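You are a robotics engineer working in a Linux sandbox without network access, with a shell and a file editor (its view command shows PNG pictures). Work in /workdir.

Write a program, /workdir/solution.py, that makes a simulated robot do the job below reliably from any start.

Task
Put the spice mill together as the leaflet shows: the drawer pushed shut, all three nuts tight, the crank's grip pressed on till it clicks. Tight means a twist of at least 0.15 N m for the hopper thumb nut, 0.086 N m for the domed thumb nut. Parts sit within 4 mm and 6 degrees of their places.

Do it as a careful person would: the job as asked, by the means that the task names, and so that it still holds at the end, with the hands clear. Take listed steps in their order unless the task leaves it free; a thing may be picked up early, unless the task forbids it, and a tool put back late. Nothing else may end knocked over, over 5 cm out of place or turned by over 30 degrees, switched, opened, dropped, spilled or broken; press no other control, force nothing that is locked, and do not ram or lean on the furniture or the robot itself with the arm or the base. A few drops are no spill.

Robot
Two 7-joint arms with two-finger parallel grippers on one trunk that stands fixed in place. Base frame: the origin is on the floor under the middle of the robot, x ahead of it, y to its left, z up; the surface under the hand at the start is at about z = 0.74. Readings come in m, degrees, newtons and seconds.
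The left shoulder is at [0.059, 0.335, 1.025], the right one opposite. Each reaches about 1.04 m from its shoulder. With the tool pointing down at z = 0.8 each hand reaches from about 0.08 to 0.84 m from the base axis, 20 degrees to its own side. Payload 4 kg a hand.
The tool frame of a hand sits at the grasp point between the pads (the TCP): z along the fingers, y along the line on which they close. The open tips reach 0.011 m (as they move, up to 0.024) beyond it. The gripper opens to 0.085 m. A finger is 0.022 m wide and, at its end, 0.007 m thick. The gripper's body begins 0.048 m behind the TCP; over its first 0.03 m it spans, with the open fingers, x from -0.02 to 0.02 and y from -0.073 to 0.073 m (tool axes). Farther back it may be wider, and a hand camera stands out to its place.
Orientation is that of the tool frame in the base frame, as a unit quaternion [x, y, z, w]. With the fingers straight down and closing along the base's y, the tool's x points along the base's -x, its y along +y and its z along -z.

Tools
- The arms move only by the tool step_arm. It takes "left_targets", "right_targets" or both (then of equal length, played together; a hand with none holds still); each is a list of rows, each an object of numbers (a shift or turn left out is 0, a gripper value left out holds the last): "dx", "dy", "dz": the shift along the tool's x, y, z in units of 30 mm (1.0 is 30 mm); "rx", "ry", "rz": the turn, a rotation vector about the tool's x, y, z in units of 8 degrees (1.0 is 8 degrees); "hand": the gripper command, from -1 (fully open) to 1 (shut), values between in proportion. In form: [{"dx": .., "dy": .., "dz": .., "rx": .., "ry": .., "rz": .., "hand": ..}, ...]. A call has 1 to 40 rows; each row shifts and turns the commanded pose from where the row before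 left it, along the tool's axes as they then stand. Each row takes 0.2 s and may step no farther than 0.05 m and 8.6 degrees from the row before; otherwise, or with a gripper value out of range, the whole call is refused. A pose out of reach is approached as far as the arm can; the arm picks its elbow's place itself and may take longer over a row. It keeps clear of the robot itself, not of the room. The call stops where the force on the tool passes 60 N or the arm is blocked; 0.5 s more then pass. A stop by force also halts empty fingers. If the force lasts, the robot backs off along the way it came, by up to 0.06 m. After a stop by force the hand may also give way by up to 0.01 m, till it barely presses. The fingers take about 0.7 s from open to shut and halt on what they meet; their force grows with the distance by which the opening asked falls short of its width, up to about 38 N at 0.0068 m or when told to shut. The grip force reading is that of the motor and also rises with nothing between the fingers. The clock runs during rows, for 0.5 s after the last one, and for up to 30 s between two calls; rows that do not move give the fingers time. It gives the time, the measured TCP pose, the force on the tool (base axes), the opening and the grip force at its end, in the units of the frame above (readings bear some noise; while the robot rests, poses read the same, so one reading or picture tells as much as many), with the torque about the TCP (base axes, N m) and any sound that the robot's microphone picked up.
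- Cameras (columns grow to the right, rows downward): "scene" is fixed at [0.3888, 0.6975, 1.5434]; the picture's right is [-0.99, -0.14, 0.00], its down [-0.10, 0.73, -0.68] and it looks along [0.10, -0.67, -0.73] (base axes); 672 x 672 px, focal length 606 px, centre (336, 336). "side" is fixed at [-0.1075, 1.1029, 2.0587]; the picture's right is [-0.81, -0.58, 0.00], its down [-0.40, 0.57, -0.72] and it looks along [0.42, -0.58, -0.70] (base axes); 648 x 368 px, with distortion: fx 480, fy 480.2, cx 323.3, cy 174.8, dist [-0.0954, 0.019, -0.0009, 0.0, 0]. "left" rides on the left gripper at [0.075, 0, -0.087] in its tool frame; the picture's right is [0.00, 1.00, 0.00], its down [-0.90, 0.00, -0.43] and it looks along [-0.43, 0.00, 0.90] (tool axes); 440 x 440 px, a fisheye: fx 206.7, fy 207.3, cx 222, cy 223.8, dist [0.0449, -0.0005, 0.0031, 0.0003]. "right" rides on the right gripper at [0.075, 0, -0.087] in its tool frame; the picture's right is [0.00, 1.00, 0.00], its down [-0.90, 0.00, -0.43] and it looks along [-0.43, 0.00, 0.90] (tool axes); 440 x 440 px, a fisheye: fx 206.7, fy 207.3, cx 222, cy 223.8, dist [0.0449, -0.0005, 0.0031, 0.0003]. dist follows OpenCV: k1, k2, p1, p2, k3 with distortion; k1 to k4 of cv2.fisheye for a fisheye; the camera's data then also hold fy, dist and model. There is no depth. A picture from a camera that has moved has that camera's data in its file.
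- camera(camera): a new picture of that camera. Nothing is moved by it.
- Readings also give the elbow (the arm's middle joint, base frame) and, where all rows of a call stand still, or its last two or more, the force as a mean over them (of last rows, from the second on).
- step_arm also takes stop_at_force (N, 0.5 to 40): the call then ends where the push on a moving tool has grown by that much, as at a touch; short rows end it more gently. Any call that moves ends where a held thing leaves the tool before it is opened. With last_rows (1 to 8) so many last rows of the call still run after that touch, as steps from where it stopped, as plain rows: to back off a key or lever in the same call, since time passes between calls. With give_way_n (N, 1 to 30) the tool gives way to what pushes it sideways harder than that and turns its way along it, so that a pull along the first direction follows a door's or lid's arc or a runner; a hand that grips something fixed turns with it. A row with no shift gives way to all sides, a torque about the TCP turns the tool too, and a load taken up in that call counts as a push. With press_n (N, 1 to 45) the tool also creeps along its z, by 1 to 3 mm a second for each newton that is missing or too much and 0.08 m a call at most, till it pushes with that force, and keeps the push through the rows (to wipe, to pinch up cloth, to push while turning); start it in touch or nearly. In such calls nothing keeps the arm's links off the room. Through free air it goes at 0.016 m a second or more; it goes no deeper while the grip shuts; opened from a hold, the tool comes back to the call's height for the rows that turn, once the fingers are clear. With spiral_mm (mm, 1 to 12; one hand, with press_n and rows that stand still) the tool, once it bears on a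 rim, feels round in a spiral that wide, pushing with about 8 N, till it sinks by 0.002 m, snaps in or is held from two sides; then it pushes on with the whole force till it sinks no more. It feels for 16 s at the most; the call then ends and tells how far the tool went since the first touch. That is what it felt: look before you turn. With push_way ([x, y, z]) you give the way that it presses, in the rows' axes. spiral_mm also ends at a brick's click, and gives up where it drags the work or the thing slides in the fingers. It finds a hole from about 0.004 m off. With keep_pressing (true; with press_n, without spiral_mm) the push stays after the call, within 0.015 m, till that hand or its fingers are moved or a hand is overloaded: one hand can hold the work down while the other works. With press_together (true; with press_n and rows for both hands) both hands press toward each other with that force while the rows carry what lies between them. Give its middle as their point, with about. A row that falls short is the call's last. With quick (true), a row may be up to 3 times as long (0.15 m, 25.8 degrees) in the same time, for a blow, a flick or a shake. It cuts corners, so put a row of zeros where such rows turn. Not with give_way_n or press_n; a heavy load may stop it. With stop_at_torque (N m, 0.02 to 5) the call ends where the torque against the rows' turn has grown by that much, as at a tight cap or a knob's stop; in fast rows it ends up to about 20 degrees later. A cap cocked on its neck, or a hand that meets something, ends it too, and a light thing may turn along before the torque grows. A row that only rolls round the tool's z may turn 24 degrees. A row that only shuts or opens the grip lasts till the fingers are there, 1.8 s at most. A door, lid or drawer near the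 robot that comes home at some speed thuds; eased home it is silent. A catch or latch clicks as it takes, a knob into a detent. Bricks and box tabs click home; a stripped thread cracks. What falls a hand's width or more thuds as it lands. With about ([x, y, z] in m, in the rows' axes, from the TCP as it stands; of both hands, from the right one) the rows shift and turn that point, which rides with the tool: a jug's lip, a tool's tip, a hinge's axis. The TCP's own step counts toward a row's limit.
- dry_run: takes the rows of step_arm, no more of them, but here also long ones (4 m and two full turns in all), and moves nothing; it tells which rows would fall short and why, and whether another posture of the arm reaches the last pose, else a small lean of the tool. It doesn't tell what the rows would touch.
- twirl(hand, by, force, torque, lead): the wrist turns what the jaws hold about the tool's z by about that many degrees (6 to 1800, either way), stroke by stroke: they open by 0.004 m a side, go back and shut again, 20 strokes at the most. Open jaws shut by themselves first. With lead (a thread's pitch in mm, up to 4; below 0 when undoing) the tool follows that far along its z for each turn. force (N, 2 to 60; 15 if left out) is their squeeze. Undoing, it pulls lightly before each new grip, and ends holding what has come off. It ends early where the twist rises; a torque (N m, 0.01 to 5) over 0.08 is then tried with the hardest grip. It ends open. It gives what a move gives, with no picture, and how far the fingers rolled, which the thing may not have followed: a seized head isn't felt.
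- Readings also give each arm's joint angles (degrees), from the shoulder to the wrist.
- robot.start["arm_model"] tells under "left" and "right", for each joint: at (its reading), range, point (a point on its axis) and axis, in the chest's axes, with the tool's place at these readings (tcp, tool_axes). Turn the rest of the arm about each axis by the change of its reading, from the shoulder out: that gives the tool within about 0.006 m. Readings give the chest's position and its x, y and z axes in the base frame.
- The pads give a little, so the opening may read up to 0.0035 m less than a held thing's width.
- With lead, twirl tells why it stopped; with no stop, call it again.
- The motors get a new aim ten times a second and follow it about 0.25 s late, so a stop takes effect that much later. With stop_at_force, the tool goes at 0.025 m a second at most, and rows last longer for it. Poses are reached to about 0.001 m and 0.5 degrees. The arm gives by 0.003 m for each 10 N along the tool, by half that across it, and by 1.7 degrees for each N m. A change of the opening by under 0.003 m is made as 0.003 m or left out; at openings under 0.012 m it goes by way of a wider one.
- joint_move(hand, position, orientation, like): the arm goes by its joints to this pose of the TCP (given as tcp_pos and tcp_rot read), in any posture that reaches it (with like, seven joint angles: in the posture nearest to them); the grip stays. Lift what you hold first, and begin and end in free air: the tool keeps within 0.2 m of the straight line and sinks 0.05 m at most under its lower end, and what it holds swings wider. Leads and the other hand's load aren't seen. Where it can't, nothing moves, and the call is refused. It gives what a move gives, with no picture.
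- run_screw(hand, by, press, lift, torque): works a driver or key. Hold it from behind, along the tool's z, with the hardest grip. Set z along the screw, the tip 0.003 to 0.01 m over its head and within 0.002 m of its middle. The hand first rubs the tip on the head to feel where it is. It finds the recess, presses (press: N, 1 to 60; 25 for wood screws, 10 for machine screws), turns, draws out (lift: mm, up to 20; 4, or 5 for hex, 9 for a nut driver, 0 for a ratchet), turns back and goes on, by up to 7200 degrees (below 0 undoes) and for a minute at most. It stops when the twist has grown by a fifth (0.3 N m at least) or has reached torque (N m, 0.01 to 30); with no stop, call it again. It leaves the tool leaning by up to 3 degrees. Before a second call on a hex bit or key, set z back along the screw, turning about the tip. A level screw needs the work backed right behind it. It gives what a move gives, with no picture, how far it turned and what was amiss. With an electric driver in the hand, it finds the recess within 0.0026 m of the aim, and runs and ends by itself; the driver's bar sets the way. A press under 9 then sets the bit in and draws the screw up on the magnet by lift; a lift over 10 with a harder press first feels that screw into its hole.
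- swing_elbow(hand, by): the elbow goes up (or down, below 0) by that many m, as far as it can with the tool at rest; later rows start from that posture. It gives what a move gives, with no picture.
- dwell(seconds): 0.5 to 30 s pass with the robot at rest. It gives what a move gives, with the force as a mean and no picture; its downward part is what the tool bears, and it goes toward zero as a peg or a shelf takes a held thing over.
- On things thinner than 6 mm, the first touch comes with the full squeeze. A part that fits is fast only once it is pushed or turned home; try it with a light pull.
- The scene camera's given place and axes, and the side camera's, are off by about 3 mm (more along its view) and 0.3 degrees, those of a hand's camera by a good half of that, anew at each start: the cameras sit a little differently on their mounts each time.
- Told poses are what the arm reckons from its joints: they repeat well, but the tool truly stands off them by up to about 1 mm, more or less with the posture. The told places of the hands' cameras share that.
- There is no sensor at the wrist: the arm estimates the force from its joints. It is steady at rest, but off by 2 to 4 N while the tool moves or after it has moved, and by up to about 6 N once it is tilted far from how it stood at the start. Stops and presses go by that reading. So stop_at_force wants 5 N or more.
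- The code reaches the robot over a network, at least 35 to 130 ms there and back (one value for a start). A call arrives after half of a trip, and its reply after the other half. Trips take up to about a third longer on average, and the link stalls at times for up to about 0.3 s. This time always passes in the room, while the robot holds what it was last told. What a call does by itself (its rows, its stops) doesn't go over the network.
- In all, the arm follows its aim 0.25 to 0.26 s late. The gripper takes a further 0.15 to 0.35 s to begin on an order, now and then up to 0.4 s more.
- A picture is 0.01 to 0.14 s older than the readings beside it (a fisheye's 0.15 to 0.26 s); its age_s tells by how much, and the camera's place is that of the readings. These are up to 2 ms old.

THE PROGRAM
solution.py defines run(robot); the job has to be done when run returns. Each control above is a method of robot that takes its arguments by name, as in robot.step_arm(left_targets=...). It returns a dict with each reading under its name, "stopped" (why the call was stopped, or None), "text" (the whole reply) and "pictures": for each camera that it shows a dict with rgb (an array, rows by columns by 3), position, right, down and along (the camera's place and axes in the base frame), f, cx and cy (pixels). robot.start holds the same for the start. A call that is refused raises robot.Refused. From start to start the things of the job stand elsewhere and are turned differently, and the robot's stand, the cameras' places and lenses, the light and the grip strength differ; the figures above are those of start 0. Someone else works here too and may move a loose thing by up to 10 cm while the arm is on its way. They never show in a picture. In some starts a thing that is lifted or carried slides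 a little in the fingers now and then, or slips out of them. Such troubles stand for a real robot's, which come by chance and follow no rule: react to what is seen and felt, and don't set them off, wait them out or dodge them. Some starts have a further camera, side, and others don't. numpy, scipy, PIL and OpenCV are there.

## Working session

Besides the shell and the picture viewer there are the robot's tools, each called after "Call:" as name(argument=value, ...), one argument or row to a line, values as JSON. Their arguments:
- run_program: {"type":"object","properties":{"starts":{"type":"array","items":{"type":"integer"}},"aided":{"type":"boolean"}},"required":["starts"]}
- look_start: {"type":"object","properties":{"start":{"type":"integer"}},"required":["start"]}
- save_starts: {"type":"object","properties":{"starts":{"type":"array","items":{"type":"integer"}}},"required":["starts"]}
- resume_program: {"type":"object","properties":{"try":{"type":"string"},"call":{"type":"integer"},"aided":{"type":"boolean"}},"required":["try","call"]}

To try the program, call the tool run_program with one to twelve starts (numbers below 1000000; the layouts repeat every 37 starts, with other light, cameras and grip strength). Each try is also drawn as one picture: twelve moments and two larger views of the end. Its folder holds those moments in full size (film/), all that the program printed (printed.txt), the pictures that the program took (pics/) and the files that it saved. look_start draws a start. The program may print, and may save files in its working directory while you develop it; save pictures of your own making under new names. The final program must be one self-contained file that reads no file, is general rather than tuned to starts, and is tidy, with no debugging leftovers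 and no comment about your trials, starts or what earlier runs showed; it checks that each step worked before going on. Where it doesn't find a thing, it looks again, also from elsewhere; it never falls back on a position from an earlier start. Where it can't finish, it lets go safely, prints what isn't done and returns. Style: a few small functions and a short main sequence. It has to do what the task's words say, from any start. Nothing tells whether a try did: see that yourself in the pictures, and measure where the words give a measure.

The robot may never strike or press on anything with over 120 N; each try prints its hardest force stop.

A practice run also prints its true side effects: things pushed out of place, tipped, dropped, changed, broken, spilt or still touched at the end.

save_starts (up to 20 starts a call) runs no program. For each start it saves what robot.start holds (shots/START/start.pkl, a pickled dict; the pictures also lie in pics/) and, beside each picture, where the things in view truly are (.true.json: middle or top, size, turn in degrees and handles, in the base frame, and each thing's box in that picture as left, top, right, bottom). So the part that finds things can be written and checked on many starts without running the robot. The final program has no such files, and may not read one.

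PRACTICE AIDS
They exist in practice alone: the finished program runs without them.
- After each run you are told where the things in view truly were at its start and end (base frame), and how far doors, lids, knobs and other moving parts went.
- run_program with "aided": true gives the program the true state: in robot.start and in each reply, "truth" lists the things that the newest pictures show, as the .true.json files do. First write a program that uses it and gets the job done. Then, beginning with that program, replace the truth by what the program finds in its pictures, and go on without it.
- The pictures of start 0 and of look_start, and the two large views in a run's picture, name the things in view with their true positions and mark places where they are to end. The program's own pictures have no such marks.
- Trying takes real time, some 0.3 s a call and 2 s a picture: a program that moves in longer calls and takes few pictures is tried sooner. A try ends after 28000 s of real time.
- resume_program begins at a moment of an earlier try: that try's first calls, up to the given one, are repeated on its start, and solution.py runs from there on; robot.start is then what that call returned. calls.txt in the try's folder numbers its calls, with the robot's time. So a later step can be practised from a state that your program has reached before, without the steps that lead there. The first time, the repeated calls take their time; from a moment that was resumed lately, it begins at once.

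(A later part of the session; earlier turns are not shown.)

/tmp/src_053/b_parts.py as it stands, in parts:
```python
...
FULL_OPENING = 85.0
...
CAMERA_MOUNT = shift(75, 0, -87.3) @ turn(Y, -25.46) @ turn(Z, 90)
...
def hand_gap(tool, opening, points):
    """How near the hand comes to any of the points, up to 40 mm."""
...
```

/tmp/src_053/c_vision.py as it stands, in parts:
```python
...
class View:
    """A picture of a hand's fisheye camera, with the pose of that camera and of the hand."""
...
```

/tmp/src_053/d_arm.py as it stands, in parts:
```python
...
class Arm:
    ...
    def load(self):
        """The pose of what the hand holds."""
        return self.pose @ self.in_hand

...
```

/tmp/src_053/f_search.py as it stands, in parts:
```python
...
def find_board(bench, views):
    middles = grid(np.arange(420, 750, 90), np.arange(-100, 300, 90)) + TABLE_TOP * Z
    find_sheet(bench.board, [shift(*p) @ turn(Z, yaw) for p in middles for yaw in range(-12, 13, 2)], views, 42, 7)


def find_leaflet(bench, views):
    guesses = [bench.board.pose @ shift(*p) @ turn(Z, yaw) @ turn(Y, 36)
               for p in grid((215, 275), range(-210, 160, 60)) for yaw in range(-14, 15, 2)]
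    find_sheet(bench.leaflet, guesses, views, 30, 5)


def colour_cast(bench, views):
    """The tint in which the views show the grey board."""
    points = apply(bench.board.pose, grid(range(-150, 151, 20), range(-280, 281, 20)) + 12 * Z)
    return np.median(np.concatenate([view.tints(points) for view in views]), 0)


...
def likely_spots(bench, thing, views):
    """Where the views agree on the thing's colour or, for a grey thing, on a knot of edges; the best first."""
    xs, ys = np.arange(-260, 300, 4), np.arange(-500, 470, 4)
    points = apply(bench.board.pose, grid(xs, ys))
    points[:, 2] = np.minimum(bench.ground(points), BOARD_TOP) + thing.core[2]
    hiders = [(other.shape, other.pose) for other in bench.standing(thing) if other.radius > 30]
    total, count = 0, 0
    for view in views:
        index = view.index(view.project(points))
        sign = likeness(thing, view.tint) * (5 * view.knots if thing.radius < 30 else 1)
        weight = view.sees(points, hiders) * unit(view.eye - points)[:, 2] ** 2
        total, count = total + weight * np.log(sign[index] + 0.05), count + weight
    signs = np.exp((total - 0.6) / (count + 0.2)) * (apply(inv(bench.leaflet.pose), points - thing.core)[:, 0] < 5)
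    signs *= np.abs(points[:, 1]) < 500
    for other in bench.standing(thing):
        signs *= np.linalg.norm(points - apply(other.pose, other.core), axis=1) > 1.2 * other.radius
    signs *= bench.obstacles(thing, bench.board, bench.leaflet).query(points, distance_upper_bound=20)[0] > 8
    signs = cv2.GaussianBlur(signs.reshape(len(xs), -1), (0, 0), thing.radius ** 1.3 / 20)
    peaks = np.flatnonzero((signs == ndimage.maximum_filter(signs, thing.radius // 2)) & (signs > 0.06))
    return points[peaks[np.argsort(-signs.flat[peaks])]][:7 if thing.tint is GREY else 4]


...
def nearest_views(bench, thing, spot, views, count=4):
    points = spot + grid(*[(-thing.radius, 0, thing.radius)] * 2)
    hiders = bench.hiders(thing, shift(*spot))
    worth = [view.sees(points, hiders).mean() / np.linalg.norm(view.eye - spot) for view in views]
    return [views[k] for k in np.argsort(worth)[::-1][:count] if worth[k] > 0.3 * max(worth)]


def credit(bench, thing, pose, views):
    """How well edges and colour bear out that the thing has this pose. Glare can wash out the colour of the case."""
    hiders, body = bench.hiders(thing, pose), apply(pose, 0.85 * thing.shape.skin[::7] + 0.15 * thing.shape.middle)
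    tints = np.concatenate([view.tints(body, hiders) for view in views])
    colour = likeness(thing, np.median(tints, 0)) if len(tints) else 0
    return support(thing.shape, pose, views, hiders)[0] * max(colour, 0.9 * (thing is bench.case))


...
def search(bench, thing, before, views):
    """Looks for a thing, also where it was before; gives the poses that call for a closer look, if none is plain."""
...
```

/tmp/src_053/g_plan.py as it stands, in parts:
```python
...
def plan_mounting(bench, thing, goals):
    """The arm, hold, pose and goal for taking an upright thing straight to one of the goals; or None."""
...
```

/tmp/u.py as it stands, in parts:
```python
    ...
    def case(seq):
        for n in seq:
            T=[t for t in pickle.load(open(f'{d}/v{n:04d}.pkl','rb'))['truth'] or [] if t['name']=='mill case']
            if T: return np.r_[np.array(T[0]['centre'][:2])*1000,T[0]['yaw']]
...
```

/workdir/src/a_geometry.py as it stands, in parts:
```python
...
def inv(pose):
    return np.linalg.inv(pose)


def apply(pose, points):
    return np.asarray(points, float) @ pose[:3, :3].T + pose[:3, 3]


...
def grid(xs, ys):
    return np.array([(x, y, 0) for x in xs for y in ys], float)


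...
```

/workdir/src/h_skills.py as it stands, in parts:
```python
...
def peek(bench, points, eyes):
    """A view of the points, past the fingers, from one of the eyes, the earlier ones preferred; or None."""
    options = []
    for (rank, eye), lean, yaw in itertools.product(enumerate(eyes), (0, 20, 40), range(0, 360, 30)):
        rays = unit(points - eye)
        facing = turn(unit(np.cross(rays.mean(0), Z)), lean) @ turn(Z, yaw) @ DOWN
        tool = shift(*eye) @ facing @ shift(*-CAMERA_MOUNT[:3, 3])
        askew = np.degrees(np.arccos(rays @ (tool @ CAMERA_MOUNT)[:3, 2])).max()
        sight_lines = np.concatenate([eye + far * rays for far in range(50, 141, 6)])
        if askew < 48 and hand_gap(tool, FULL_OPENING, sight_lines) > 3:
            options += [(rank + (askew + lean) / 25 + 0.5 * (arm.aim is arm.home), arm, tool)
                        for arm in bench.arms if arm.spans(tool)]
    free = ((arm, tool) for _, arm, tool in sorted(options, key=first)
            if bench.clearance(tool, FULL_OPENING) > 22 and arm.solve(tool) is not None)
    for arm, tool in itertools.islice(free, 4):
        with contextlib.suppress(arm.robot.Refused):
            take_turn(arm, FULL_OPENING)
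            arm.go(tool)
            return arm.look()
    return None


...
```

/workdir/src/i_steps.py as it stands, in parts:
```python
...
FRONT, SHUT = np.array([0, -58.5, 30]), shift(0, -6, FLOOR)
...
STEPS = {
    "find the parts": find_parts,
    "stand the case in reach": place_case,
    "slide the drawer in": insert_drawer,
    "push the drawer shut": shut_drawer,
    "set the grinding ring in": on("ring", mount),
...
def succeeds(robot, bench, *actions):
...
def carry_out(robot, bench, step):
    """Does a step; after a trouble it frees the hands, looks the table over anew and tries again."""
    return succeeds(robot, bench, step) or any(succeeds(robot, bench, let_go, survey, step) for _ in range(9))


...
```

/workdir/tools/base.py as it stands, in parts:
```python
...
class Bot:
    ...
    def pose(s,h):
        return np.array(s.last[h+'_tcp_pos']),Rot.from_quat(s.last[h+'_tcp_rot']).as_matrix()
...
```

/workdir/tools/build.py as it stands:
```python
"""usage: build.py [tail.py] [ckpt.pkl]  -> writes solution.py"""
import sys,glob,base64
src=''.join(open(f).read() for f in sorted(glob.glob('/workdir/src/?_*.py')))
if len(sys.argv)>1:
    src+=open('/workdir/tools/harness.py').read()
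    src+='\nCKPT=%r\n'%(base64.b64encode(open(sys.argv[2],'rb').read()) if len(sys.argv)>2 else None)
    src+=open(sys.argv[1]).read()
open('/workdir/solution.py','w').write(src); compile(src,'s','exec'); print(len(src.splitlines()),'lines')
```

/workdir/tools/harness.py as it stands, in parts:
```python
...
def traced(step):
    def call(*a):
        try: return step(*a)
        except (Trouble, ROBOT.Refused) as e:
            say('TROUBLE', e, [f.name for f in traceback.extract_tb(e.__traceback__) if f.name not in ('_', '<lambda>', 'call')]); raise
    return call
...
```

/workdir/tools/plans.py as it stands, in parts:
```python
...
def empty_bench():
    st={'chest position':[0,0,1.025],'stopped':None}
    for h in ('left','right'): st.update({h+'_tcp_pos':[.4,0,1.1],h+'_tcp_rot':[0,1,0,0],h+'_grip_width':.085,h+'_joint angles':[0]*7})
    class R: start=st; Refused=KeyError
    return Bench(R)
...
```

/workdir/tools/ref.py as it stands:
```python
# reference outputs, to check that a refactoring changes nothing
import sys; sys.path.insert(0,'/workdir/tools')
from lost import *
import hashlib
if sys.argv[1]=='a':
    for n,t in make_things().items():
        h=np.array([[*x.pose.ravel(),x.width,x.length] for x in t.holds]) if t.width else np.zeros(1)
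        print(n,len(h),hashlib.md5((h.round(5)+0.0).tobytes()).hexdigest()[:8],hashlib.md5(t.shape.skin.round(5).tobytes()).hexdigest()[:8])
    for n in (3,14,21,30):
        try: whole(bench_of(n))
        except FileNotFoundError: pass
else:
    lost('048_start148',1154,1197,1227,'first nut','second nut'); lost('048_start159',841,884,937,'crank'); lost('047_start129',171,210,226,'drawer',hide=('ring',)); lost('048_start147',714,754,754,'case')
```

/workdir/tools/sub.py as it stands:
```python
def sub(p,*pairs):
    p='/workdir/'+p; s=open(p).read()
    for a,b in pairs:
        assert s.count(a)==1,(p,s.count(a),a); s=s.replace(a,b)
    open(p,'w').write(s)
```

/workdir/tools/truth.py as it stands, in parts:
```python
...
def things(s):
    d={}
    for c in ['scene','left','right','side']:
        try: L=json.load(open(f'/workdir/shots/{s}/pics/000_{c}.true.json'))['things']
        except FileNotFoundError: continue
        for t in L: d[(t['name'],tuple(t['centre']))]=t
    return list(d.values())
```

View /tmp/a.png

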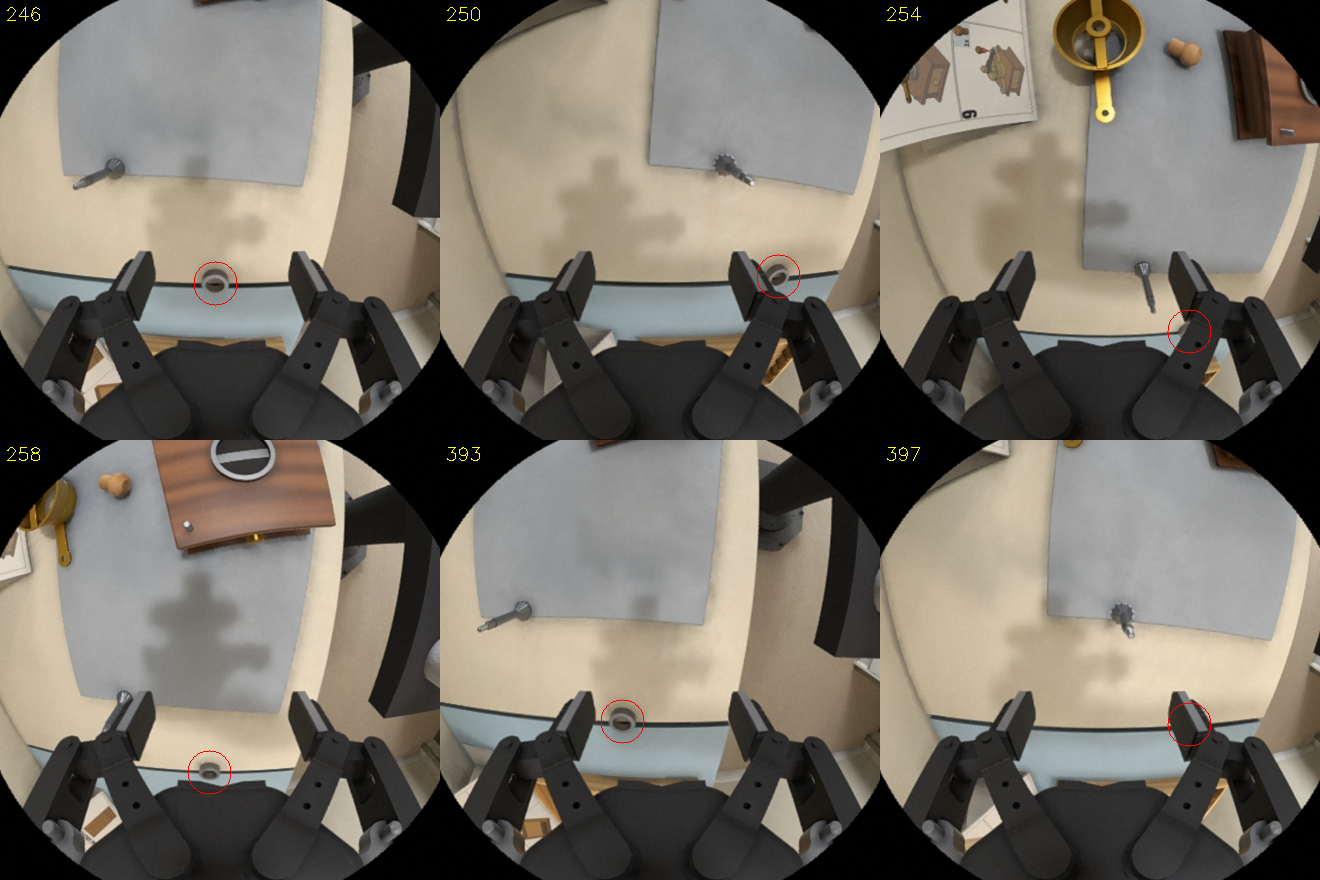

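```bash
cd /workdir; export OMP_NUM_THREADS=1; PYTHONPATH=tools python3 - <<'E'
from sub import sub
sub('src/f_search.py',
('''    xs, ys = np.arange(-260, 300, 4), np.arange(-500, 470, 4)
''','''    xs, ys = np.arange(-260, 300, 4), np.arange(-500, 540, 4)
'''),
('''    signs *= np.abs(points[:, 1]) < 500
''','''    outlying = (np.abs(points[:, 1]) >= 500) | (apply(inv(bench.board.pose), points)[:, 1] > 470)
    signs[outlying] *= 0.6 * thing.fallen  # only what has fallen can have rolled to the ends of the table
'''))
sub('src/h_skills.py',
('''        if askew < 48 and hand_gap(tool, FULL_OPENING, sight_lines) > 3:
''','''        over_table = max(abs(eye[1]), abs(tool[1, 3])) < 620
        if askew < 48 and over_table and hand_gap(tool, FULL_OPENING, sight_lines) > 3:
'''))
E
cat > /tmp/t.py <<'E'
import sys; sys.path.insert(0,'/workdir/tools')
from lost import *
r='/workdir/runs/053_start279/pics/'
def pv(f):
    d=json.load(open(f)); d['rgb']=cv2.imread(f[:-4]+'png')[:,:,::-1]; p=np.eye(4); p[:3,:3]=Rotation.from_matrix(np.array([d['right'],d['down'],d['along']]).T).as_matrix(); p[:3,3]=1000*np.array(d['position'])
    return View(d,p,p@inv(CAMERA_MOUNT),85)
F=sorted(glob.glob(r+'*t.json'),key=lambda f:int(os.path.basename(f).split('_')[0]))
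V=[pv(f) for f in F if 245<int(os.path.basename(f).split('_')[0])<=290]; print(len(V),[v.eye.round() for v in V])
V=V[:8]
B=empty_bench()
for t in B.things.values(): t.pose=None
find_board(B,V); c=colour_cast(B,V)
for v in V: v.tint-=c
find_leaflet(B,V); print(P(B.board.pose))
for n in ('case','hopper','grip','domed nut','crank','spindle','first nut','second nut','ring'):
    t=B.things[n]; t.fallen=n=='ring'
    if t.fallen: print(likely_spots(B,t,V))
    d=search(B,t,None,V); print(n,t.pose is not None and P(t.pose),[p[:3,3] for p in d])
if t.pose is not None: print(credit(B,t,t.pose,nearest_views(B,t,t.pose[:3,3],V)), plan_mounting(B,t,[B.case.pose@s for s in t.seats])[0].name)
E
(timeout 300 python3 tools/ref.py b > /tmp/new_b 2>&1 &); python3 /tmp/t.py; sleep 20
```

```text
9 [array([505., 356., 992.]), array([713., 355., 992.]), array([700., 202., 992.]), array([491., 218., 992.]), array([ 460., -197.,  994.]), array([ 669., -212.,  993.]), array([683., -28., 993.]), array([473., -12., 993.]), array([325., 250., 908.])]
[544.99 110.4  740.  ] yaw -4.7 tilt 0.0
case [475.62 117.81 752.  ] yaw -168.4 tilt 0.0 []
hopper [702.73 105.15 752.  ] yaw 94.8 tilt 0.0 []
grip [626.39  99.78 760.74] yaw 155.7 tilt 80.1 to 155 []
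domed nut [397.77  -5.84 752.  ] yaw -0.0 tilt 0.0 []
crank [454.58  -7.96 760.  ] yaw -94.8 tilt 0.0 []
spindle [639.9  392.49 752.  ] yaw -2.6 tilt 0.0 []
first nut [ 493.34 -184.35  752.  ] yaw 0.0 tilt 0.0 [array([ 493.34, -184.35,  752.  ])]
second nut [326.47 180.27 745.37] yaw 175.8 tilt 51.7 to 176 [array([326.47, 180.27, 745.37]), array([328.71,  30.77, 740.  ]), array([329.49,  30.68, 740.  ])]
[[ 579.02 -209.44  748.  ]
 [ 506.42  571.07  748.  ]
 [ 329.85   31.68  748.  ]
 [ 336.23  207.74  748.  ]
 [ 469.53  -76.07  760.  ]
 [ 613.3   405.81  748.  ]
 [ 332.93  -28.78  748.  ]]
ring [516.9  570.51 740.  ] yaw 0.0 tilt 0.0 [array([516.9 , 570.51, 740.  ])]
0.6190066363418696 left
```

```bash
cd /workdir; export OMP_NUM_THREADS=1; PYTHONPATH=tools python3 - <<'E'
from sub import sub
sub('src/f_search.py',
('''    points = apply(bench.board.pose, grid(xs, ys))
    points[:, 2] = np.minimum''','''    local = grid(xs, ys)
    points = apply(bench.board.pose, local)
    points[:, 2] = np.minimum'''),
('''    outlying = (np.abs(points[:, 1]) >= 500) | (apply(inv(bench.board.pose), points)[:, 1] > 470)
    signs[outlying] *= 0.6 * thing.fallen  # only what has fallen can have rolled to the ends of the table
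''','''    signs[(np.abs(points[:, 1]) > 500) | (local[:, 1] > 470)] *= 0.6 * thing.fallen  # what falls may roll far
'''))
E
f(){ sed -E 's/ [0-9]+s$//' $1; }; pgrep -f ref.py; diff <(f /tmp/ref_b) <(f /tmp/new_b) && echo same b
cat > exp/stray.py <<'E'
def main(bench, left):
    ring, drawer = bench.things['ring'], bench.things['drawer']
    ring.fallen, drawer.seat = True, SHUT
    succeeds(ROBOT, bench, survey)
    say('RESULT', carry_out(ROBOT, bench, traced(STEPS["set the grinding ring in"])))
    any(succeeds(ROBOT, bench, let_go, stand_clear) for _ in range(3))
E
./b stray
```

```text
17927
17929
8c8
< 047_start129 drawer search None 1
---
> 047_start129 drawer search None 2
11,12d10
< 048_start147 case search None 0
<    NOT FOUND case true [628.  18. 794.] tilt 0 yaw -148.0
2188 lines
```

```bash
cd /workdir; export OMP_NUM_THREADS=1; PYTHONPATH=tools python3 - <<'E'
from sub import sub
sub('src/f_search.py',
('''    signs[(np.abs(points[:, 1]) > 500) | (local[:, 1] > 470)] *= 0.6 * thing.fallen  # what falls may roll far
''','''    may_have_rolled = thing.fallen and not thing.period
    signs[(np.abs(points[:, 1]) > 500) | (local[:, 1] > 470)] *= 0.6 * may_have_rolled
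'''))
E
./b stray; sleep 25; cat /tmp/new_b | cut -c1-170
```

```text
2189 lines
048_start148 first nut search [405.39 164.74 752.  ] yaw 0.0 tilt 0.0 2 5s
048_start148 second nut search [374.38 189.57 746.8 ] yaw -4.8 tilt 60.7 to 2 3 4s
   closer first nut [407.56 167.61 752.  ] yaw 0.0 tilt 0.0 mid [407.74 167.79 760.69] 0.46 true [406. 167. 760.] tilt 0 yaw -137.0 2s
   closer second nut [382.5  199.32 749.43] yaw -7.9 tilt 87.6 to -89 mid [382.89 190.64 749.66] 0.51 true [382. 191. 751.] tilt 90 yaw 2.0 3s
048_start159 crank search [650.78 -19.66 762.97] yaw -94.4 tilt 92.4 to 176 1 11s
   closer crank [650.87 -21.04 762.72] yaw -94.0 tilt 91.1 to 176 mid [638.12 -62.43 761.9 ] 0.71 true [638. -62. 763.] tilt 90 yaw -94.0 8s
  move crank r tilt 91->52 lean 2/38 w12 l12 to [ 491. -134.] 1s
047_start129 drawer search None 2 4s
   closer drawer [459.14 164.29 761.43] yaw 124.8 tilt 10.9 to -143 mid [462.55 166.93 784.74] 0.59 ? 20s
  move drawer r tilt 11->0 lean 11/0 w5 l12 to [558.  78.] 2s
048_start147 case search None 1 8s
   closer case [628.15  18.27 752.  ] yaw -147.6 tilt 0.0 mid [628.04  17.75 794.38] 0.51 true [628.  18. 794.] tilt 0 yaw -148.0 15s
```

Call:
resume_program(
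  try="053_start279",
  call=234,
)

```text
start 279: the program ran to its end; ended at 695 s after 154 calls; force stops 0; side effects: none; picture: runs/054_start279/film.png
truly, at the start (base frame, m): mill case middle [0.472, 0.12, 0.794], turned -168.0 degrees; mill drawer middle [0.465, 0.292, 0.774], turned -95.0 degrees; grinding ring middle [0.736, 0.276, 0.755], turned -98.0 degrees; mill spindle middle [0.638, 0.392, 0.795], turned 66.0 degrees; hopper middle [0.702, 0.104, 0.779], turned -85.0 degrees; mill crank middle [0.45, -0.051, 0.77], turned -94.0 degrees; hopper thumb nut middle [0.493, -0.186, 0.76], turned -134.0 degrees; hopper thumb nut middle [0.576, -0.214, 0.751], turned -2.0 degrees; domed thumb nut middle [0.398, -0.008, 0.762], turned 121.0 degrees; crank grip middle [0.61, 0.108, 0.765], turned -27.0 degrees; grey work board middle [0.543, 0.109, 0.75], turned -94.0 degrees
truly, at the end (base frame, m): mill case middle [0.473, 0.116, 0.794], turned -168.0 degrees; mill drawer middle [0.469, 0.13, 0.782], turned -168.0 degrees; grinding ring middle [0.472, 0.116, 0.826], turned -160.0 degrees; mill spindle middle [0.638, 0.392, 0.795], turned 66.0 degrees; hopper middle [0.702, 0.104, 0.779], turned -85.0 degrees; mill crank middle [0.45, -0.051, 0.77], turned -94.0 degrees; hopper thumb nut middle [0.493, -0.186, 0.76], turned -134.0 degrees; hopper thumb nut middle [0.576, -0.214, 0.751], turned -2.0 degrees; domed thumb nut middle [0.398, -0.008, 0.762], turned 121.0 degrees; crank grip middle [0.609, 0.106, 0.764], turned -63.0 degrees; impeller middle [0.529, -0.695, 0.758], turned -90.0 degrees
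```

```bash
cd /workdir; cut -c1-170 runs/054_start279/log.txt | head -40
```

```text
[20 432s] sheet board [542.3 110.6 740. ] yaw -4.4 tilt 0.0 0.49
[62 483s] sheet leaflet [799.4 -24.6 740. ] yaw 5.6 tilt 36.0 to 6 0.67
[62 483s] search case [472.3 116.  752. ] yaw 12.1 tilt 0.0 0.71  
[62 483s] search hopper [701.7 104.1 752. ] yaw 95.1 tilt 0.0 0.69  
[62 483s] search grip [625.2  98.7 762. ] yaw 153.8 tilt 78.0 to 154 0.71  
[62 483s] search domed nut [397.2  -5.9 752. ] yaw 0.0 tilt 0.0 0.72  
[62 483s] search crank [453.4  -7.9 760. ] yaw -94.6 tilt 0.0 0.69  
[62 483s] search ring [515.1 572.4 740. ] yaw -0.0 tilt 0.0 0.70  [array([515.1, 572.4, 740. ])]
[62 483s] search spindle [638.7 391.8 752. ] yaw -3.5 tilt 0.0 0.73  
[62 483s] search first nut [ 493.  -184.8  752. ] yaw -0.0 tilt 0.0 0.65  [array([ 493. , -184.8,  752. ])]
[62 483s] search second nut [ 575.5 -204.5  750.4] yaw 88.3 tilt 90.7 to -92 0.51  [array([ 575.5, -204.5,  750.4])]
[79 552s] closer ring [514.6 573.2 740. ] yaw 0.1 tilt 0.0 0.63 
[98 597s] closer first nut [ 493.6 -185.3  752. ] yaw 0.0 tilt 0.0 0.54 
[118 635s] closer second nut [ 576.3 -205.5  750.1] yaw 90.6 tilt 90.4 to -91 0.48 
[118 635s] pick ring left [514.6 573.2 740. ] yaw -164.9 tilt 0.0
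[129 660s] confirm ring 0.79 moved [ 0.4  0.7 -0. ] 0.0  
[131 662s] confirm ring 0.79 moved [ 0.   0.1 -0. ] 0.0  
[135 667s] in hand ring [-0.3 -0.   0. ] [-0.  0. -0.] support 0.68 153 w 41.6 
[137 669s] in hand ring [-0. -0.  0.] [-0.  0. -0.] support 0.72 153 w 41.6 
[141 677s] in hand ring [-0.   0.   0.1] [-0.  0. -0.] support 0.81 154 w 41.6 
[141 677s] confirm case 0.75 moved [ 1.1  0.2 -0. ] 0.1  
[143 678s] in hand ring [-0.   0.   0.1] [ 0.  0. -0.] support 0.77 154 w 41.6 
[143 678s] confirm case 0.73 moved [-0.4 -0.2 -0. ] 0.1  
[145 682s] sink ring -0.1
[145 682s] leave ring at [ 0.1  0.4 -0.1] yaw 0.1 tilt 0.2
[148 685s] confirm case 0.77 moved [ 0.6 -0.1 -0. ] 0.0  
[148 685s] left ring credit 0.81 
[148 685s] RESULT True
[154 695s] END
```

```bash
cd /workdir; python3 tools/build.py; python3 /tmp/names.py | grep -v "unused local"; awk 'length>120' solution.py | wc -l; diff /tmp/solution_053.py solution.py; rm -rf /tmp/src_055; cp -r src /tmp/src_055; cp solution.py /tmp/solution_055.py
```

```text
2027 lines
unused run
attrs? set()
0
987,988c987,989
<     xs, ys = np.arange(-260, 300, 4), np.arange(-500, 470, 4)
<     points = apply(bench.board.pose, grid(xs, ys))
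---
>     xs, ys = np.arange(-260, 300, 4), np.arange(-500, 540, 4)
>     local = grid(xs, ys)
>     points = apply(bench.board.pose, local)
998c999,1000
<     signs *= np.abs(points[:, 1]) < 500
---
>     may_have_rolled = thing.fallen and not thing.period
>     signs[(np.abs(points[:, 1]) > 500) | (local[:, 1] > 470)] *= 0.6 * may_have_rolled
1395c1397,1398
<         if askew < 48 and hand_gap(tool, FULL_OPENING, sight_lines) > 3:
---
>         over_table = max(abs(eye[1]), abs(tool[1, 3])) < 620
>         if askew < 48 and over_table and hand_gap(tool, FULL_OPENING, sight_lines) > 3:
```

Call:
run_program(
  starts=[299,304,317,320,322,323,324,325,326,327,331,332],
)

```text
start 299: the program ran to its end; ended at 3583 s after 1883 calls; force stops 0; side effects: none; picture: runs/055_start299/film.png
truly, at the start (base frame, m): mill case middle [0.514, -0.007, 0.794], turned -22.0 degrees; mill drawer middle [0.466, 0.163, 0.774], turned -102.0 degrees; grinding ring middle [0.781, 0.219, 0.754], turned 158.0 degrees; mill spindle middle [0.688, 0.036, 0.795], turned -145.0 degrees; hopper middle [0.746, -0.092, 0.779], turned -102.0 degrees; mill crank middle [0.512, -0.179, 0.77], turned -91.0 degrees; hopper thumb nut middle [0.43, -0.179, 0.76], turned -97.0 degrees; hopper thumb nut middle [0.782, -0.228, 0.748], turned 108.0 degrees; domed thumb nut middle [0.563, -0.372, 0.75], turned 18.0 degrees; crank grip middle [0.43, -0.13, 0.765], turned -169.0 degrees; grey work board middle [0.594, -0.014, 0.75], turned -91.0 degrees
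truly, at the end (base frame, m): mill case middle [0.559, 0.016, 0.794], turned -140.0 degrees; mill drawer middle [0.549, 0.026, 0.782], turned -140.0 degrees; grinding ring middle [0.559, 0.016, 0.826], turned 48.0 degrees; mill spindle middle [0.559, 0.017, 0.861], turned -180.0 degrees; hopper middle [0.558, 0.016, 0.845], turned -95.0 degrees; mill crank middle [0.56, 0.059, 0.89], turned 88.0 degrees; hopper thumb nut middle [0.566, 0.094, 0.831], turned 83.0 degrees; hopper thumb nut middle [0.552, -0.062, 0.831], turned 163.0 degrees; domed thumb nut middle [0.559, 0.017, 0.902], turned -10.0 degrees; crank grip middle [0.142, -0.168, 0.058], turned -129.0 degrees
Trouble: the case slipped out of the fingers
Trouble: the second nut slipped out of the fingers
Trouble: the second nut is not on its seat
Trouble: the grip was not found
Trouble: the grip was not found
Trouble: there is no way to take hold of the grip
Trouble: the grip was not found
Trouble: the grip was not found
Trouble: the grip was not found
Trouble: the grip was not found
Trouble: there is no way to take hold of the grip
Trouble: the grip was not found
Trouble: the grip was not found
Not done: press the grip on; see that the drawer is still shut

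start 304: the program ran to its end; ended at 1928 s after 816 calls; force stops 0; side effects: none; picture: runs/055_start304/film.png
truly, at the start (base frame, m): mill case middle [0.557, 0.076, 0.794], turned -89.0 degrees; mill drawer middle [0.512, 0.35, 0.774], turned 69.0 degrees; grinding ring middle [0.54, 0.237, 0.76], turned -162.0 degrees; mill spindle middle [0.735, 0.11, 0.748], turned 85.0 degrees; hopper middle [0.489, -0.258, 0.773], turned -173.0 degrees; mill crank middle [0.446, -0.093, 0.77], turned -89.0 degrees; hopper thumb nut middle [0.39, 0.125, 0.76], turned 57.0 degrees; hopper thumb nut middle [0.363, -0.167, 0.76], turned 131.0 degrees; domed thumb nut middle [0.689, -0.168, 0.762], turned 110.0 degrees; crank grip middle [0.454, 0.038, 0.765], turned -27.0 degrees; grey work board middle [0.522, 0.076, 0.75], turned -89.0 degrees
truly, at the end (base frame, m): mill case middle [0.612, 0.002, 0.794], turned -147.0 degrees; mill drawer middle [0.605, 0.013, 0.782], turned -147.0 degrees; grinding ring middle [0.612, 0.001, 0.826], turned 169.0 degrees; mill spindle middle [0.612, 0.002, 0.861], turned -7.0 degrees; hopper middle [0.612, 0.001, 0.845], turned -102.0 degrees; mill crank middle [0.618, 0.043, 0.89], turned 82.0 degrees; hopper thumb nut middle [0.596, -0.075, 0.831], turned -26.0 degrees; hopper thumb nut middle [0.629, 0.078, 0.831], turned 144.0 degrees; domed thumb nut middle [0.612, 0.002, 0.902], turned 51.0 degrees; crank grip middle [0.624, 0.086, 0.904], turned -62.0 degrees; impeller middle [0.529, -0.695, 0.758], turned -90.0 degrees
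Trouble: the case is not where it was
Trouble: the domed nut slipped out of the fingers
Trouble: the grip is not where it was
The spice mill is put together.

start 317: the program ran to its end; ended at 2066 s after 908 calls; force stops 0; side effects: none; picture: runs/055_start317/film.png
truly, at the start (base frame, m): mill case middle [0.591, 0.188, 0.794], turned -93.0 degrees; mill drawer middle [0.455, 0.328, 0.774], turned -91.0 degrees; grinding ring middle [0.577, 0.473, 0.76], turned 124.0 degrees; mill spindle middle [0.713, 0.157, 0.795], turned 110.0 degrees; hopper middle [0.637, -0.004, 0.779], turned -93.0 degrees; mill crank middle [0.468, 0.027, 0.77], turned -93.0 degrees; hopper thumb nut middle [0.728, -0.038, 0.751], turned -88.0 degrees; hopper thumb nut middle [0.546, -0.124, 0.748], turned -124.0 degrees; domed thumb nut middle [0.444, 0.124, 0.762], turned -96.0 degrees; crank grip middle [0.409, -0.065, 0.765], turned 178.0 degrees; grey work board middle [0.556, 0.19, 0.75], turned -93.0 degrees
truly, at the end (base frame, m): mill case middle [0.503, 0.151, 0.794], turned -96.0 degrees; mill drawer middle [0.489, 0.153, 0.782], turned -96.0 degrees; grinding ring middle [0.503, 0.151, 0.826], turned 85.0 degrees; mill spindle middle [0.504, 0.151, 0.861], turned 127.0 degrees; hopper middle [0.504, 0.151, 0.845], turned -51.0 degrees; mill crank middle [0.533, 0.119, 0.889], turned -48.0 degrees; hopper thumb nut middle [0.454, 0.212, 0.831], turned 68.0 degrees; hopper thumb nut middle [0.553, 0.091, 0.831], turned -95.0 degrees; domed thumb nut middle [0.505, 0.15, 0.903], turned -168.0 degrees; crank grip middle [0.562, 0.087, 0.903], turned -9.0 degrees; impeller middle [0.529, -0.645, 0.758], turned -90.0 degrees; grey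 work board middle [0.556, 0.19, 0.75], turned -93.0 degrees; impeller thumb nut middle [0.629, -0.59, 0.754], turned -90.0 degrees
Trouble: the hopper slipped out of the fingers
The spice mill is put together.

start 320: the program ran to its end; ended at 1984 s after 1102 calls; force stops 0; side effects: none; picture: runs/055_start320/film.png
truly, at the start (base frame, m): mill case middle [0.455, 0.056, 0.794], turned -180.0 degrees; mill drawer middle [0.495, 0.226, 0.774], turned 97.0 degrees; grinding ring middle [0.625, 0.192, 0.754], turned -7.0 degrees; mill spindle middle [0.671, 0.007, 0.767], turned 100.0 degrees; hopper middle [0.574, -0.153, 0.779], turned -90.0 degrees; mill crank middle [0.385, -0.144, 0.77], turned -86.0 degrees; hopper thumb nut middle [0.289, 0.107, 0.76], turned -8.0 degrees; hopper thumb nut middle [0.401, -0.061, 0.76], turned -5.0 degrees; domed thumb nut middle [0.256, -0.093, 0.751], turned -2.0 degrees; crank grip middle [0.403, -0.367, 0.753], turned -39.0 degrees; grey work board middle [0.453, 0.029, 0.75], turned -86.0 degrees; leaflet middle [0.779, -0.086, 0.873], turned -96.0 degrees
truly, at the end (base frame, m): mill case middle [0.458, 0.028, 0.794], turned 178.0 degrees; mill drawer middle [0.458, 0.043, 0.782], turned 178.0 degrees; grinding ring middle [0.459, 0.028, 0.826], turned -71.0 degrees; mill spindle middle [0.458, 0.028, 0.861], turned 133.0 degrees; hopper middle [0.458, 0.027, 0.845], turned -137.0 degrees; mill crank middle [0.5, -0.077, 0.762], turned -22.0 degrees; hopper thumb nut middle [0.515, 0.082, 0.831], turned -41.0 degrees; hopper thumb nut middle [0.402, -0.025, 0.831], turned 2.0 degrees; domed thumb nut middle [0.254, -0.094, 0.751], turned -20.0 degrees; crank grip middle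 [0.403, -0.367, 0.753], turned -39.0 degrees
Trouble: the spindle slipped out of the fingers
Trouble: the crank slipped out of the fingers
Trouble: the crank slipped out of the fingers
Trouble: there is no way to take hold of the crank
Trouble: there is no way to take hold of the crank
Trouble: there is no way to take hold of the crank
Trouble: there is no way to take hold of the crank
Trouble: there is no way to take hold of the crank
Trouble: there is no way to take hold of the crank
Trouble: there is no way to take hold of the crank
Trouble: there is no way to take hold of the crank
Not done: set the crank on; tighten the domed nut; press the grip on; see that the drawer is still shut

start 322: the program ran to its end; ended at 1734 s after 719 calls; force stops 0; side effects: none; picture: runs/055_start322/film.png
truly, at the start (base frame, m): mill case middle [0.685, 0.118, 0.794], turned 153.0 degrees; mill drawer middle [0.687, 0.389, 0.774], turned 146.0 degrees; grinding ring middle [0.527, 0.063, 0.76], turned 11.0 degrees; mill spindle middle [0.553, 0.122, 0.795], turned -85.0 degrees; hopper middle [0.671, -0.078, 0.779], turned -90.0 degrees; mill crank middle [0.501, -0.054, 0.77], turned -90.0 degrees; hopper thumb nut middle [0.759, -0.081, 0.748], turned 133.0 degrees; hopper thumb nut middle [0.42, -0.008, 0.76], turned 21.0 degrees; domed thumb nut middle [0.434, -0.129, 0.762], turned 161.0 degrees; crank grip middle [0.59, -0.182, 0.765], turned 11.0 degrees; grey work board middle [0.582, 0.113, 0.75], turned -90.0 degrees
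truly, at the end (base frame, m): mill case middle [0.497, 0.19, 0.794], turned -78.0 degrees; mill drawer middle [0.483, 0.188, 0.782], turned -78.0 degrees; grinding ring middle [0.496, 0.191, 0.826], turned 42.0 degrees; mill spindle middle [0.498, 0.189, 0.862], turned -58.0 degrees; hopper middle [0.497, 0.189, 0.845], turned 147.0 degrees; mill crank middle [0.519, 0.152, 0.889], turned -60.0 degrees; hopper thumb nut middle [0.562, 0.148, 0.831], turned 152.0 degrees; hopper thumb nut middle [0.432, 0.233, 0.831], turned 26.0 degrees; domed thumb nut middle [0.498, 0.188, 0.903], turned 130.0 degrees; crank grip middle [0.541, 0.115, 0.902], turned 19.0 degrees
Trouble: the grip is not where it was
The spice mill is put together.

start 323: the program ran to its end; ended at 1585 s after 626 calls; force stops 0; side effects: none; picture: runs/055_start323/film.png
truly, at the start (base frame, m): mill case middle [0.523, -0.019, 0.794], turned -91.0 degrees; mill drawer middle [0.498, 0.271, 0.774], turned -177.0 degrees; grinding ring middle [0.625, 0.145, 0.76], turned -179.0 degrees; mill spindle middle [0.509, 0.113, 0.795], turned -50.0 degrees; hopper middle [0.576, -0.21, 0.779], turned -91.0 degrees; mill crank middle [0.407, -0.185, 0.77], turned -91.0 degrees; hopper thumb nut middle [0.681, -0.225, 0.748], turned -2.0 degrees; hopper thumb nut middle [0.651, -0.107, 0.76], turned 159.0 degrees; domed thumb nut middle [0.344, -0.267, 0.762], turned -105.0 degrees; crank grip middle [0.47, -0.133, 0.765], turned -21.0 degrees; grey work board middle [0.488, -0.019, 0.75], turned -91.0 degrees
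truly, at the end (base frame, m): mill case middle [0.527, -0.021, 0.794], turned -91.0 degrees; mill drawer middle [0.512, -0.02, 0.782], turned -91.0 degrees; grinding ring middle [0.526, -0.02, 0.826], turned 165.0 degrees; mill spindle middle [0.527, -0.022, 0.861], turned -56.0 degrees; hopper middle [0.527, -0.022, 0.845], turned -46.0 degrees; mill crank middle [0.55, -0.057, 0.89], turned -58.0 degrees; hopper thumb nut middle [0.473, 0.035, 0.831], turned 16.0 degrees; hopper thumb nut middle [0.581, -0.077, 0.831], turned 163.0 degrees; domed thumb nut middle [0.528, -0.022, 0.903], turned -165.0 degrees; crank grip middle [0.573, -0.094, 0.903], turned -139.0 degrees
Trouble: the hopper is not where it was
The spice mill is put together.

start 324: the program ran to its end; ended at 1649 s after 687 calls; force stops 0; side effects: none; picture: runs/055_start324/film.png
truly, at the start (base frame, m): mill case middle [0.354, 0.089, 0.794], turned -1.0 degrees; mill drawer middle [0.52, 0.16, 0.774], turned 41.0 degrees; grinding ring middle [0.525, 0.019, 0.76], turned 155.0 degrees; mill spindle middle [0.589, 0.029, 0.795], turned -136.0 degrees; hopper middle [0.268, -0.088, 0.776], turned 96.0 degrees; mill crank middle [0.365, -0.109, 0.77], turned -91.0 degrees; hopper thumb nut middle [0.49, -0.129, 0.76], turned -3.0 degrees; hopper thumb nut middle [0.451, -0.236, 0.76], turned 4.0 degrees; domed thumb nut middle [0.624, -0.109, 0.75], turned 108.0 degrees; crank grip middle [0.629, -0.056, 0.758], turned -87.0 degrees; grey work board middle [0.448, 0.056, 0.75], turned -91.0 degrees; leaflet middle [0.789, -0.105, 0.873], turned -87.0 degrees
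truly, at the end (base frame, m): mill case middle [0.363, 0.088, 0.794], turned -76.0 degrees; mill drawer middle [0.349, 0.085, 0.782], turned -76.0 degrees; grinding ring middle [0.363, 0.088, 0.826], turned -177.0 degrees; mill spindle middle [0.364, 0.088, 0.861], turned -115.0 degrees; hopper middle [0.363, 0.088, 0.845], turned 149.0 degrees; mill crank middle [0.383, 0.125, 0.89], turned 62.0 degrees; hopper thumb nut middle [0.296, 0.129, 0.831], turned -9.0 degrees; hopper thumb nut middle [0.43, 0.048, 0.831], turned -6.0 degrees; domed thumb nut middle [0.364, 0.088, 0.902], turned 113.0 degrees; crank grip middle [0.403, 0.163, 0.904], turned 88.0 degrees
The spice mill is put together.

start 325: the program ran to its end; ended at 1691 s after 705 calls; force stops 0; side effects: none; picture: runs/055_start325/film.png
truly, at the start (base frame, m): mill case middle [0.407, 0.019, 0.794], turned 5.0 degrees; mill drawer middle [0.391, 0.226, 0.774], turned 146.0 degrees; grinding ring middle [0.662, 0.136, 0.754], turned -59.0 degrees; mill spindle middle [0.531, 0.249, 0.795], turned -179.0 degrees; hopper middle [0.625, -0.207, 0.779], turned -84.0 degrees; mill crank middle [0.401, -0.145, 0.77], turned -89.0 degrees; hopper thumb nut middle [0.373, -0.329, 0.748], turned 25.0 degrees; hopper thumb nut middle [0.343, -0.31, 0.748], turned -76.0 degrees; domed thumb nut middle [0.471, -0.125, 0.762], turned 116.0 degrees; crank grip middle [0.451, -0.329, 0.753], turned 58.0 degrees; grey work board middle [0.48, 0.023, 0.75], turned -89.0 degrees; impeller thumb nut middle [0.579, -0.69, 0.754], turned -90.0 degrees
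truly, at the end (base frame, m): mill case middle [0.396, 0.036, 0.794], turned 74.0 degrees; mill drawer middle [0.41, 0.033, 0.782], turned 74.0 degrees; grinding ring middle [0.396, 0.037, 0.826], turned -106.0 degrees; mill spindle middle [0.397, 0.037, 0.861], turned 121.0 degrees; hopper middle [0.396, 0.037, 0.845], turned -61.0 degrees; mill crank middle [0.419, 0.001, 0.89], turned -57.0 degrees; hopper thumb nut middle [0.358, 0.105, 0.831], turned 75.0 degrees; hopper thumb nut middle [0.434, -0.032, 0.831], turned -146.0 degrees; domed thumb nut middle [0.397, 0.036, 0.902], turned 67.0 degrees; crank grip middle [0.443, -0.035, 0.904], turned -55.0 degrees
The spice mill is put together.

start 326: the program ran to its end; ended at 1942 s after 882 calls; force stops 0; side effects: none; picture: runs/055_start326/film.png
truly, at the start (base frame, m): mill case middle [0.563, 0.018, 0.794], turned -106.0 degrees; mill drawer middle [0.346, 0.154, 0.774], turned -49.0 degrees; grinding ring middle [0.524, 0.248, 0.76], turned -69.0 degrees; mill spindle middle [0.599, 0.212, 0.795], turned 151.0 degrees; hopper middle [0.541, -0.212, 0.779], turned -89.0 degrees; mill crank middle [0.351, -0.151, 0.77], turned -92.0 degrees; hopper thumb nut middle [0.461, -0.148, 0.76], turned -94.0 degrees; hopper thumb nut middle [0.38, -0.374, 0.748], turned -146.0 degrees; domed thumb nut middle [0.438, 0.033, 0.762], turned 158.0 degrees; crank grip middle [0.249, -0.351, 0.752], turned -24.0 degrees; grey work board middle [0.437, 0.013, 0.75], turned -92.0 degrees; leaflet middle [0.792, -0.122, 0.873], turned -91.0 degrees
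truly, at the end (base frame, m): mill case middle [0.534, 0.021, 0.794], turned -107.0 degrees; mill drawer middle [0.521, 0.025, 0.782], turned -107.0 degrees; grinding ring middle [0.534, 0.022, 0.826], turned -85.0 degrees; mill spindle middle [0.535, 0.02, 0.861], turned 127.0 degrees; hopper middle [0.535, 0.02, 0.845], turned -62.0 degrees; mill crank middle [0.562, -0.013, 0.89], turned -51.0 degrees; hopper thumb nut middle [0.498, 0.09, 0.831], turned -51.0 degrees; hopper thumb nut middle [0.57, -0.048, 0.831], turned -81.0 degrees; domed thumb nut middle [0.536, 0.02, 0.903], turned 65.0 degrees; crank grip middle [0.589, -0.046, 0.903], turned -157.0 degrees
Trouble: the second nut slipped out of the fingers
Trouble: the second nut slipped out of the fingers
The spice mill is put together.

start 327: the program ran to its end; ended at 1633 s after 660 calls; force stops 0; side effects: none; picture: runs/055_start327/film.png
truly, at the start (base frame, m): mill case middle [0.5, 0.218, 0.794], turned 81.0 degrees; mill drawer middle [0.465, 0.401, 0.774], turned 99.0 degrees; grinding ring middle [0.6, 0.428, 0.76], turned -10.0 degrees; mill spindle middle [0.691, 0.299, 0.795], turned 128.0 degrees; hopper middle [0.676, 0.01, 0.779], turned -91.0 degrees; mill crank middle [0.504, 0.067, 0.77], turned -91.0 degrees; hopper thumb nut middle [0.44, -0.016, 0.76], turned 8.0 degrees; hopper thumb nut middle [0.631, 0.187, 0.76], turned 86.0 degrees; domed thumb nut middle [0.551, -0.091, 0.751], turned -29.0 degrees; crank grip middle [0.425, -0.083, 0.752], turned -85.0 degrees; grey work board middle [0.587, 0.232, 0.75], turned -91.0 degrees
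truly, at the end (base frame, m): mill case middle [0.6, 0.027, 0.794], turned -16.0 degrees; mill drawer middle [0.597, 0.013, 0.782], turned -16.0 degrees; grinding ring middle [0.6, 0.027, 0.826], turned -60.0 degrees; mill spindle middle [0.601, 0.028, 0.861], turned 117.0 degrees; hopper middle [0.6, 0.027, 0.845], turned 29.0 degrees; mill crank middle [0.579, 0.064, 0.89], turned 121.0 degrees; hopper thumb nut middle [0.668, 0.065, 0.831], turned 0.0 degrees; hopper thumb nut middle [0.532, -0.011, 0.831], turned 52.0 degrees; domed thumb nut middle [0.6, 0.028, 0.902], turned -64.0 degrees; crank grip middle [0.557, 0.1, 0.904], turned -52.0 degrees; impeller middle [0.579, -0.595, 0.758], turned -90.0 degrees; grey work board middle [0.587, 0.232, 0.75], turned -91.0 degrees
The spice mill is put together.

start 331: the program ran to its end; ended at 1590 s after 616 calls; force stops 0; side effects: none; picture: runs/055_start331/film.png
truly, at the start (base frame, m): mill case middle [0.474, -0.006, 0.794], turned -87.0 degrees; mill drawer middle [0.344, 0.167, 0.774], turned 33.0 degrees; grinding ring middle [0.54, 0.309, 0.756], turned 105.0 degrees; mill spindle middle [0.476, 0.134, 0.795], turned 99.0 degrees; hopper middle [0.54, -0.193, 0.779], turned -87.0 degrees; mill crank middle [0.369, -0.18, 0.77], turned -87.0 degrees; hopper thumb nut middle [0.324, -0.225, 0.76], turned 41.0 degrees; hopper thumb nut middle [0.38, -0.353, 0.748], turned -160.0 degrees; domed thumb nut middle [0.441, -0.297, 0.762], turned 103.0 degrees; crank grip middle [0.626, -0.031, 0.752], turned 12.0 degrees; leaflet middle [0.766, -0.142, 0.873], turned -87.0 degrees; grey work board middle [0.439, -0.008, 0.75], turned -87.0 degrees
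truly, at the end (base frame, m): mill case middle [0.476, -0.007, 0.794], turned -86.0 degrees; mill drawer middle [0.462, -0.007, 0.782], turned -86.0 degrees; grinding ring middle [0.477, -0.007, 0.826], turned -72.0 degrees; mill spindle middle [0.478, -0.006, 0.861], turned 53.0 degrees; hopper middle [0.477, -0.007, 0.845], turned -41.0 degrees; mill crank middle [0.505, 0.026, 0.89], turned 49.0 degrees; hopper thumb nut middle [0.535, -0.058, 0.831], turned 22.0 degrees; hopper thumb nut middle [0.418, 0.045, 0.831], turned -142.0 degrees; domed thumb nut middle [0.478, -0.006, 0.902], turned 81.0 degrees; crank grip middle [0.533, 0.058, 0.904], turned -7.0 degrees
The spice mill is put together.

start 332: the program ran to its end; ended at 1838 s after 786 calls; force stops 0; side effects: none; picture: runs/055_start332/film.png
truly, at the start (base frame, m): mill case middle [0.621, 0.085, 0.794], turned -88.0 degrees; mill drawer middle [0.465, 0.155, 0.774], turned 175.0 degrees; grinding ring middle [0.758, 0.132, 0.757], turned 153.0 degrees; mill spindle middle [0.675, 0.271, 0.795], turned 12.0 degrees; hopper middle [0.72, -0.151, 0.779], turned -106.0 degrees; mill crank middle [0.511, -0.085, 0.77], turned -88.0 degrees; hopper thumb nut middle [0.41, -0.051, 0.748], turned -53.0 degrees; hopper thumb nut middle [0.565, -0.333, 0.748], turned -168.0 degrees; domed thumb nut middle [0.575, -0.105, 0.762], turned 63.0 degrees; crank grip middle [0.485, -0.248, 0.753], turned -150.0 degrees; grey work board middle [0.586, 0.084, 0.75], turned -88.0 degrees
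truly, at the end (base frame, m): mill case middle [0.631, 0.031, 0.794], turned -152.0 degrees; mill drawer middle [0.624, 0.043, 0.782], turned -152.0 degrees; grinding ring middle [0.631, 0.031, 0.826], turned 88.0 degrees; mill spindle middle [0.631, 0.031, 0.861], turned -19.0 degrees; hopper middle [0.631, 0.03, 0.845], turned -107.0 degrees; mill crank middle [0.641, 0.072, 0.89], turned 76.0 degrees; hopper thumb nut middle [0.608, -0.044, 0.831], turned -46.0 degrees; hopper thumb nut middle [0.653, 0.106, 0.831], turned -156.0 degrees; domed thumb nut middle [0.631, 0.031, 0.902], turned 16.0 degrees; crank grip middle [0.652, 0.114, 0.904], turned -38.0 degrees
Trouble: the ring is not where it was
The spice mill is put together.
```

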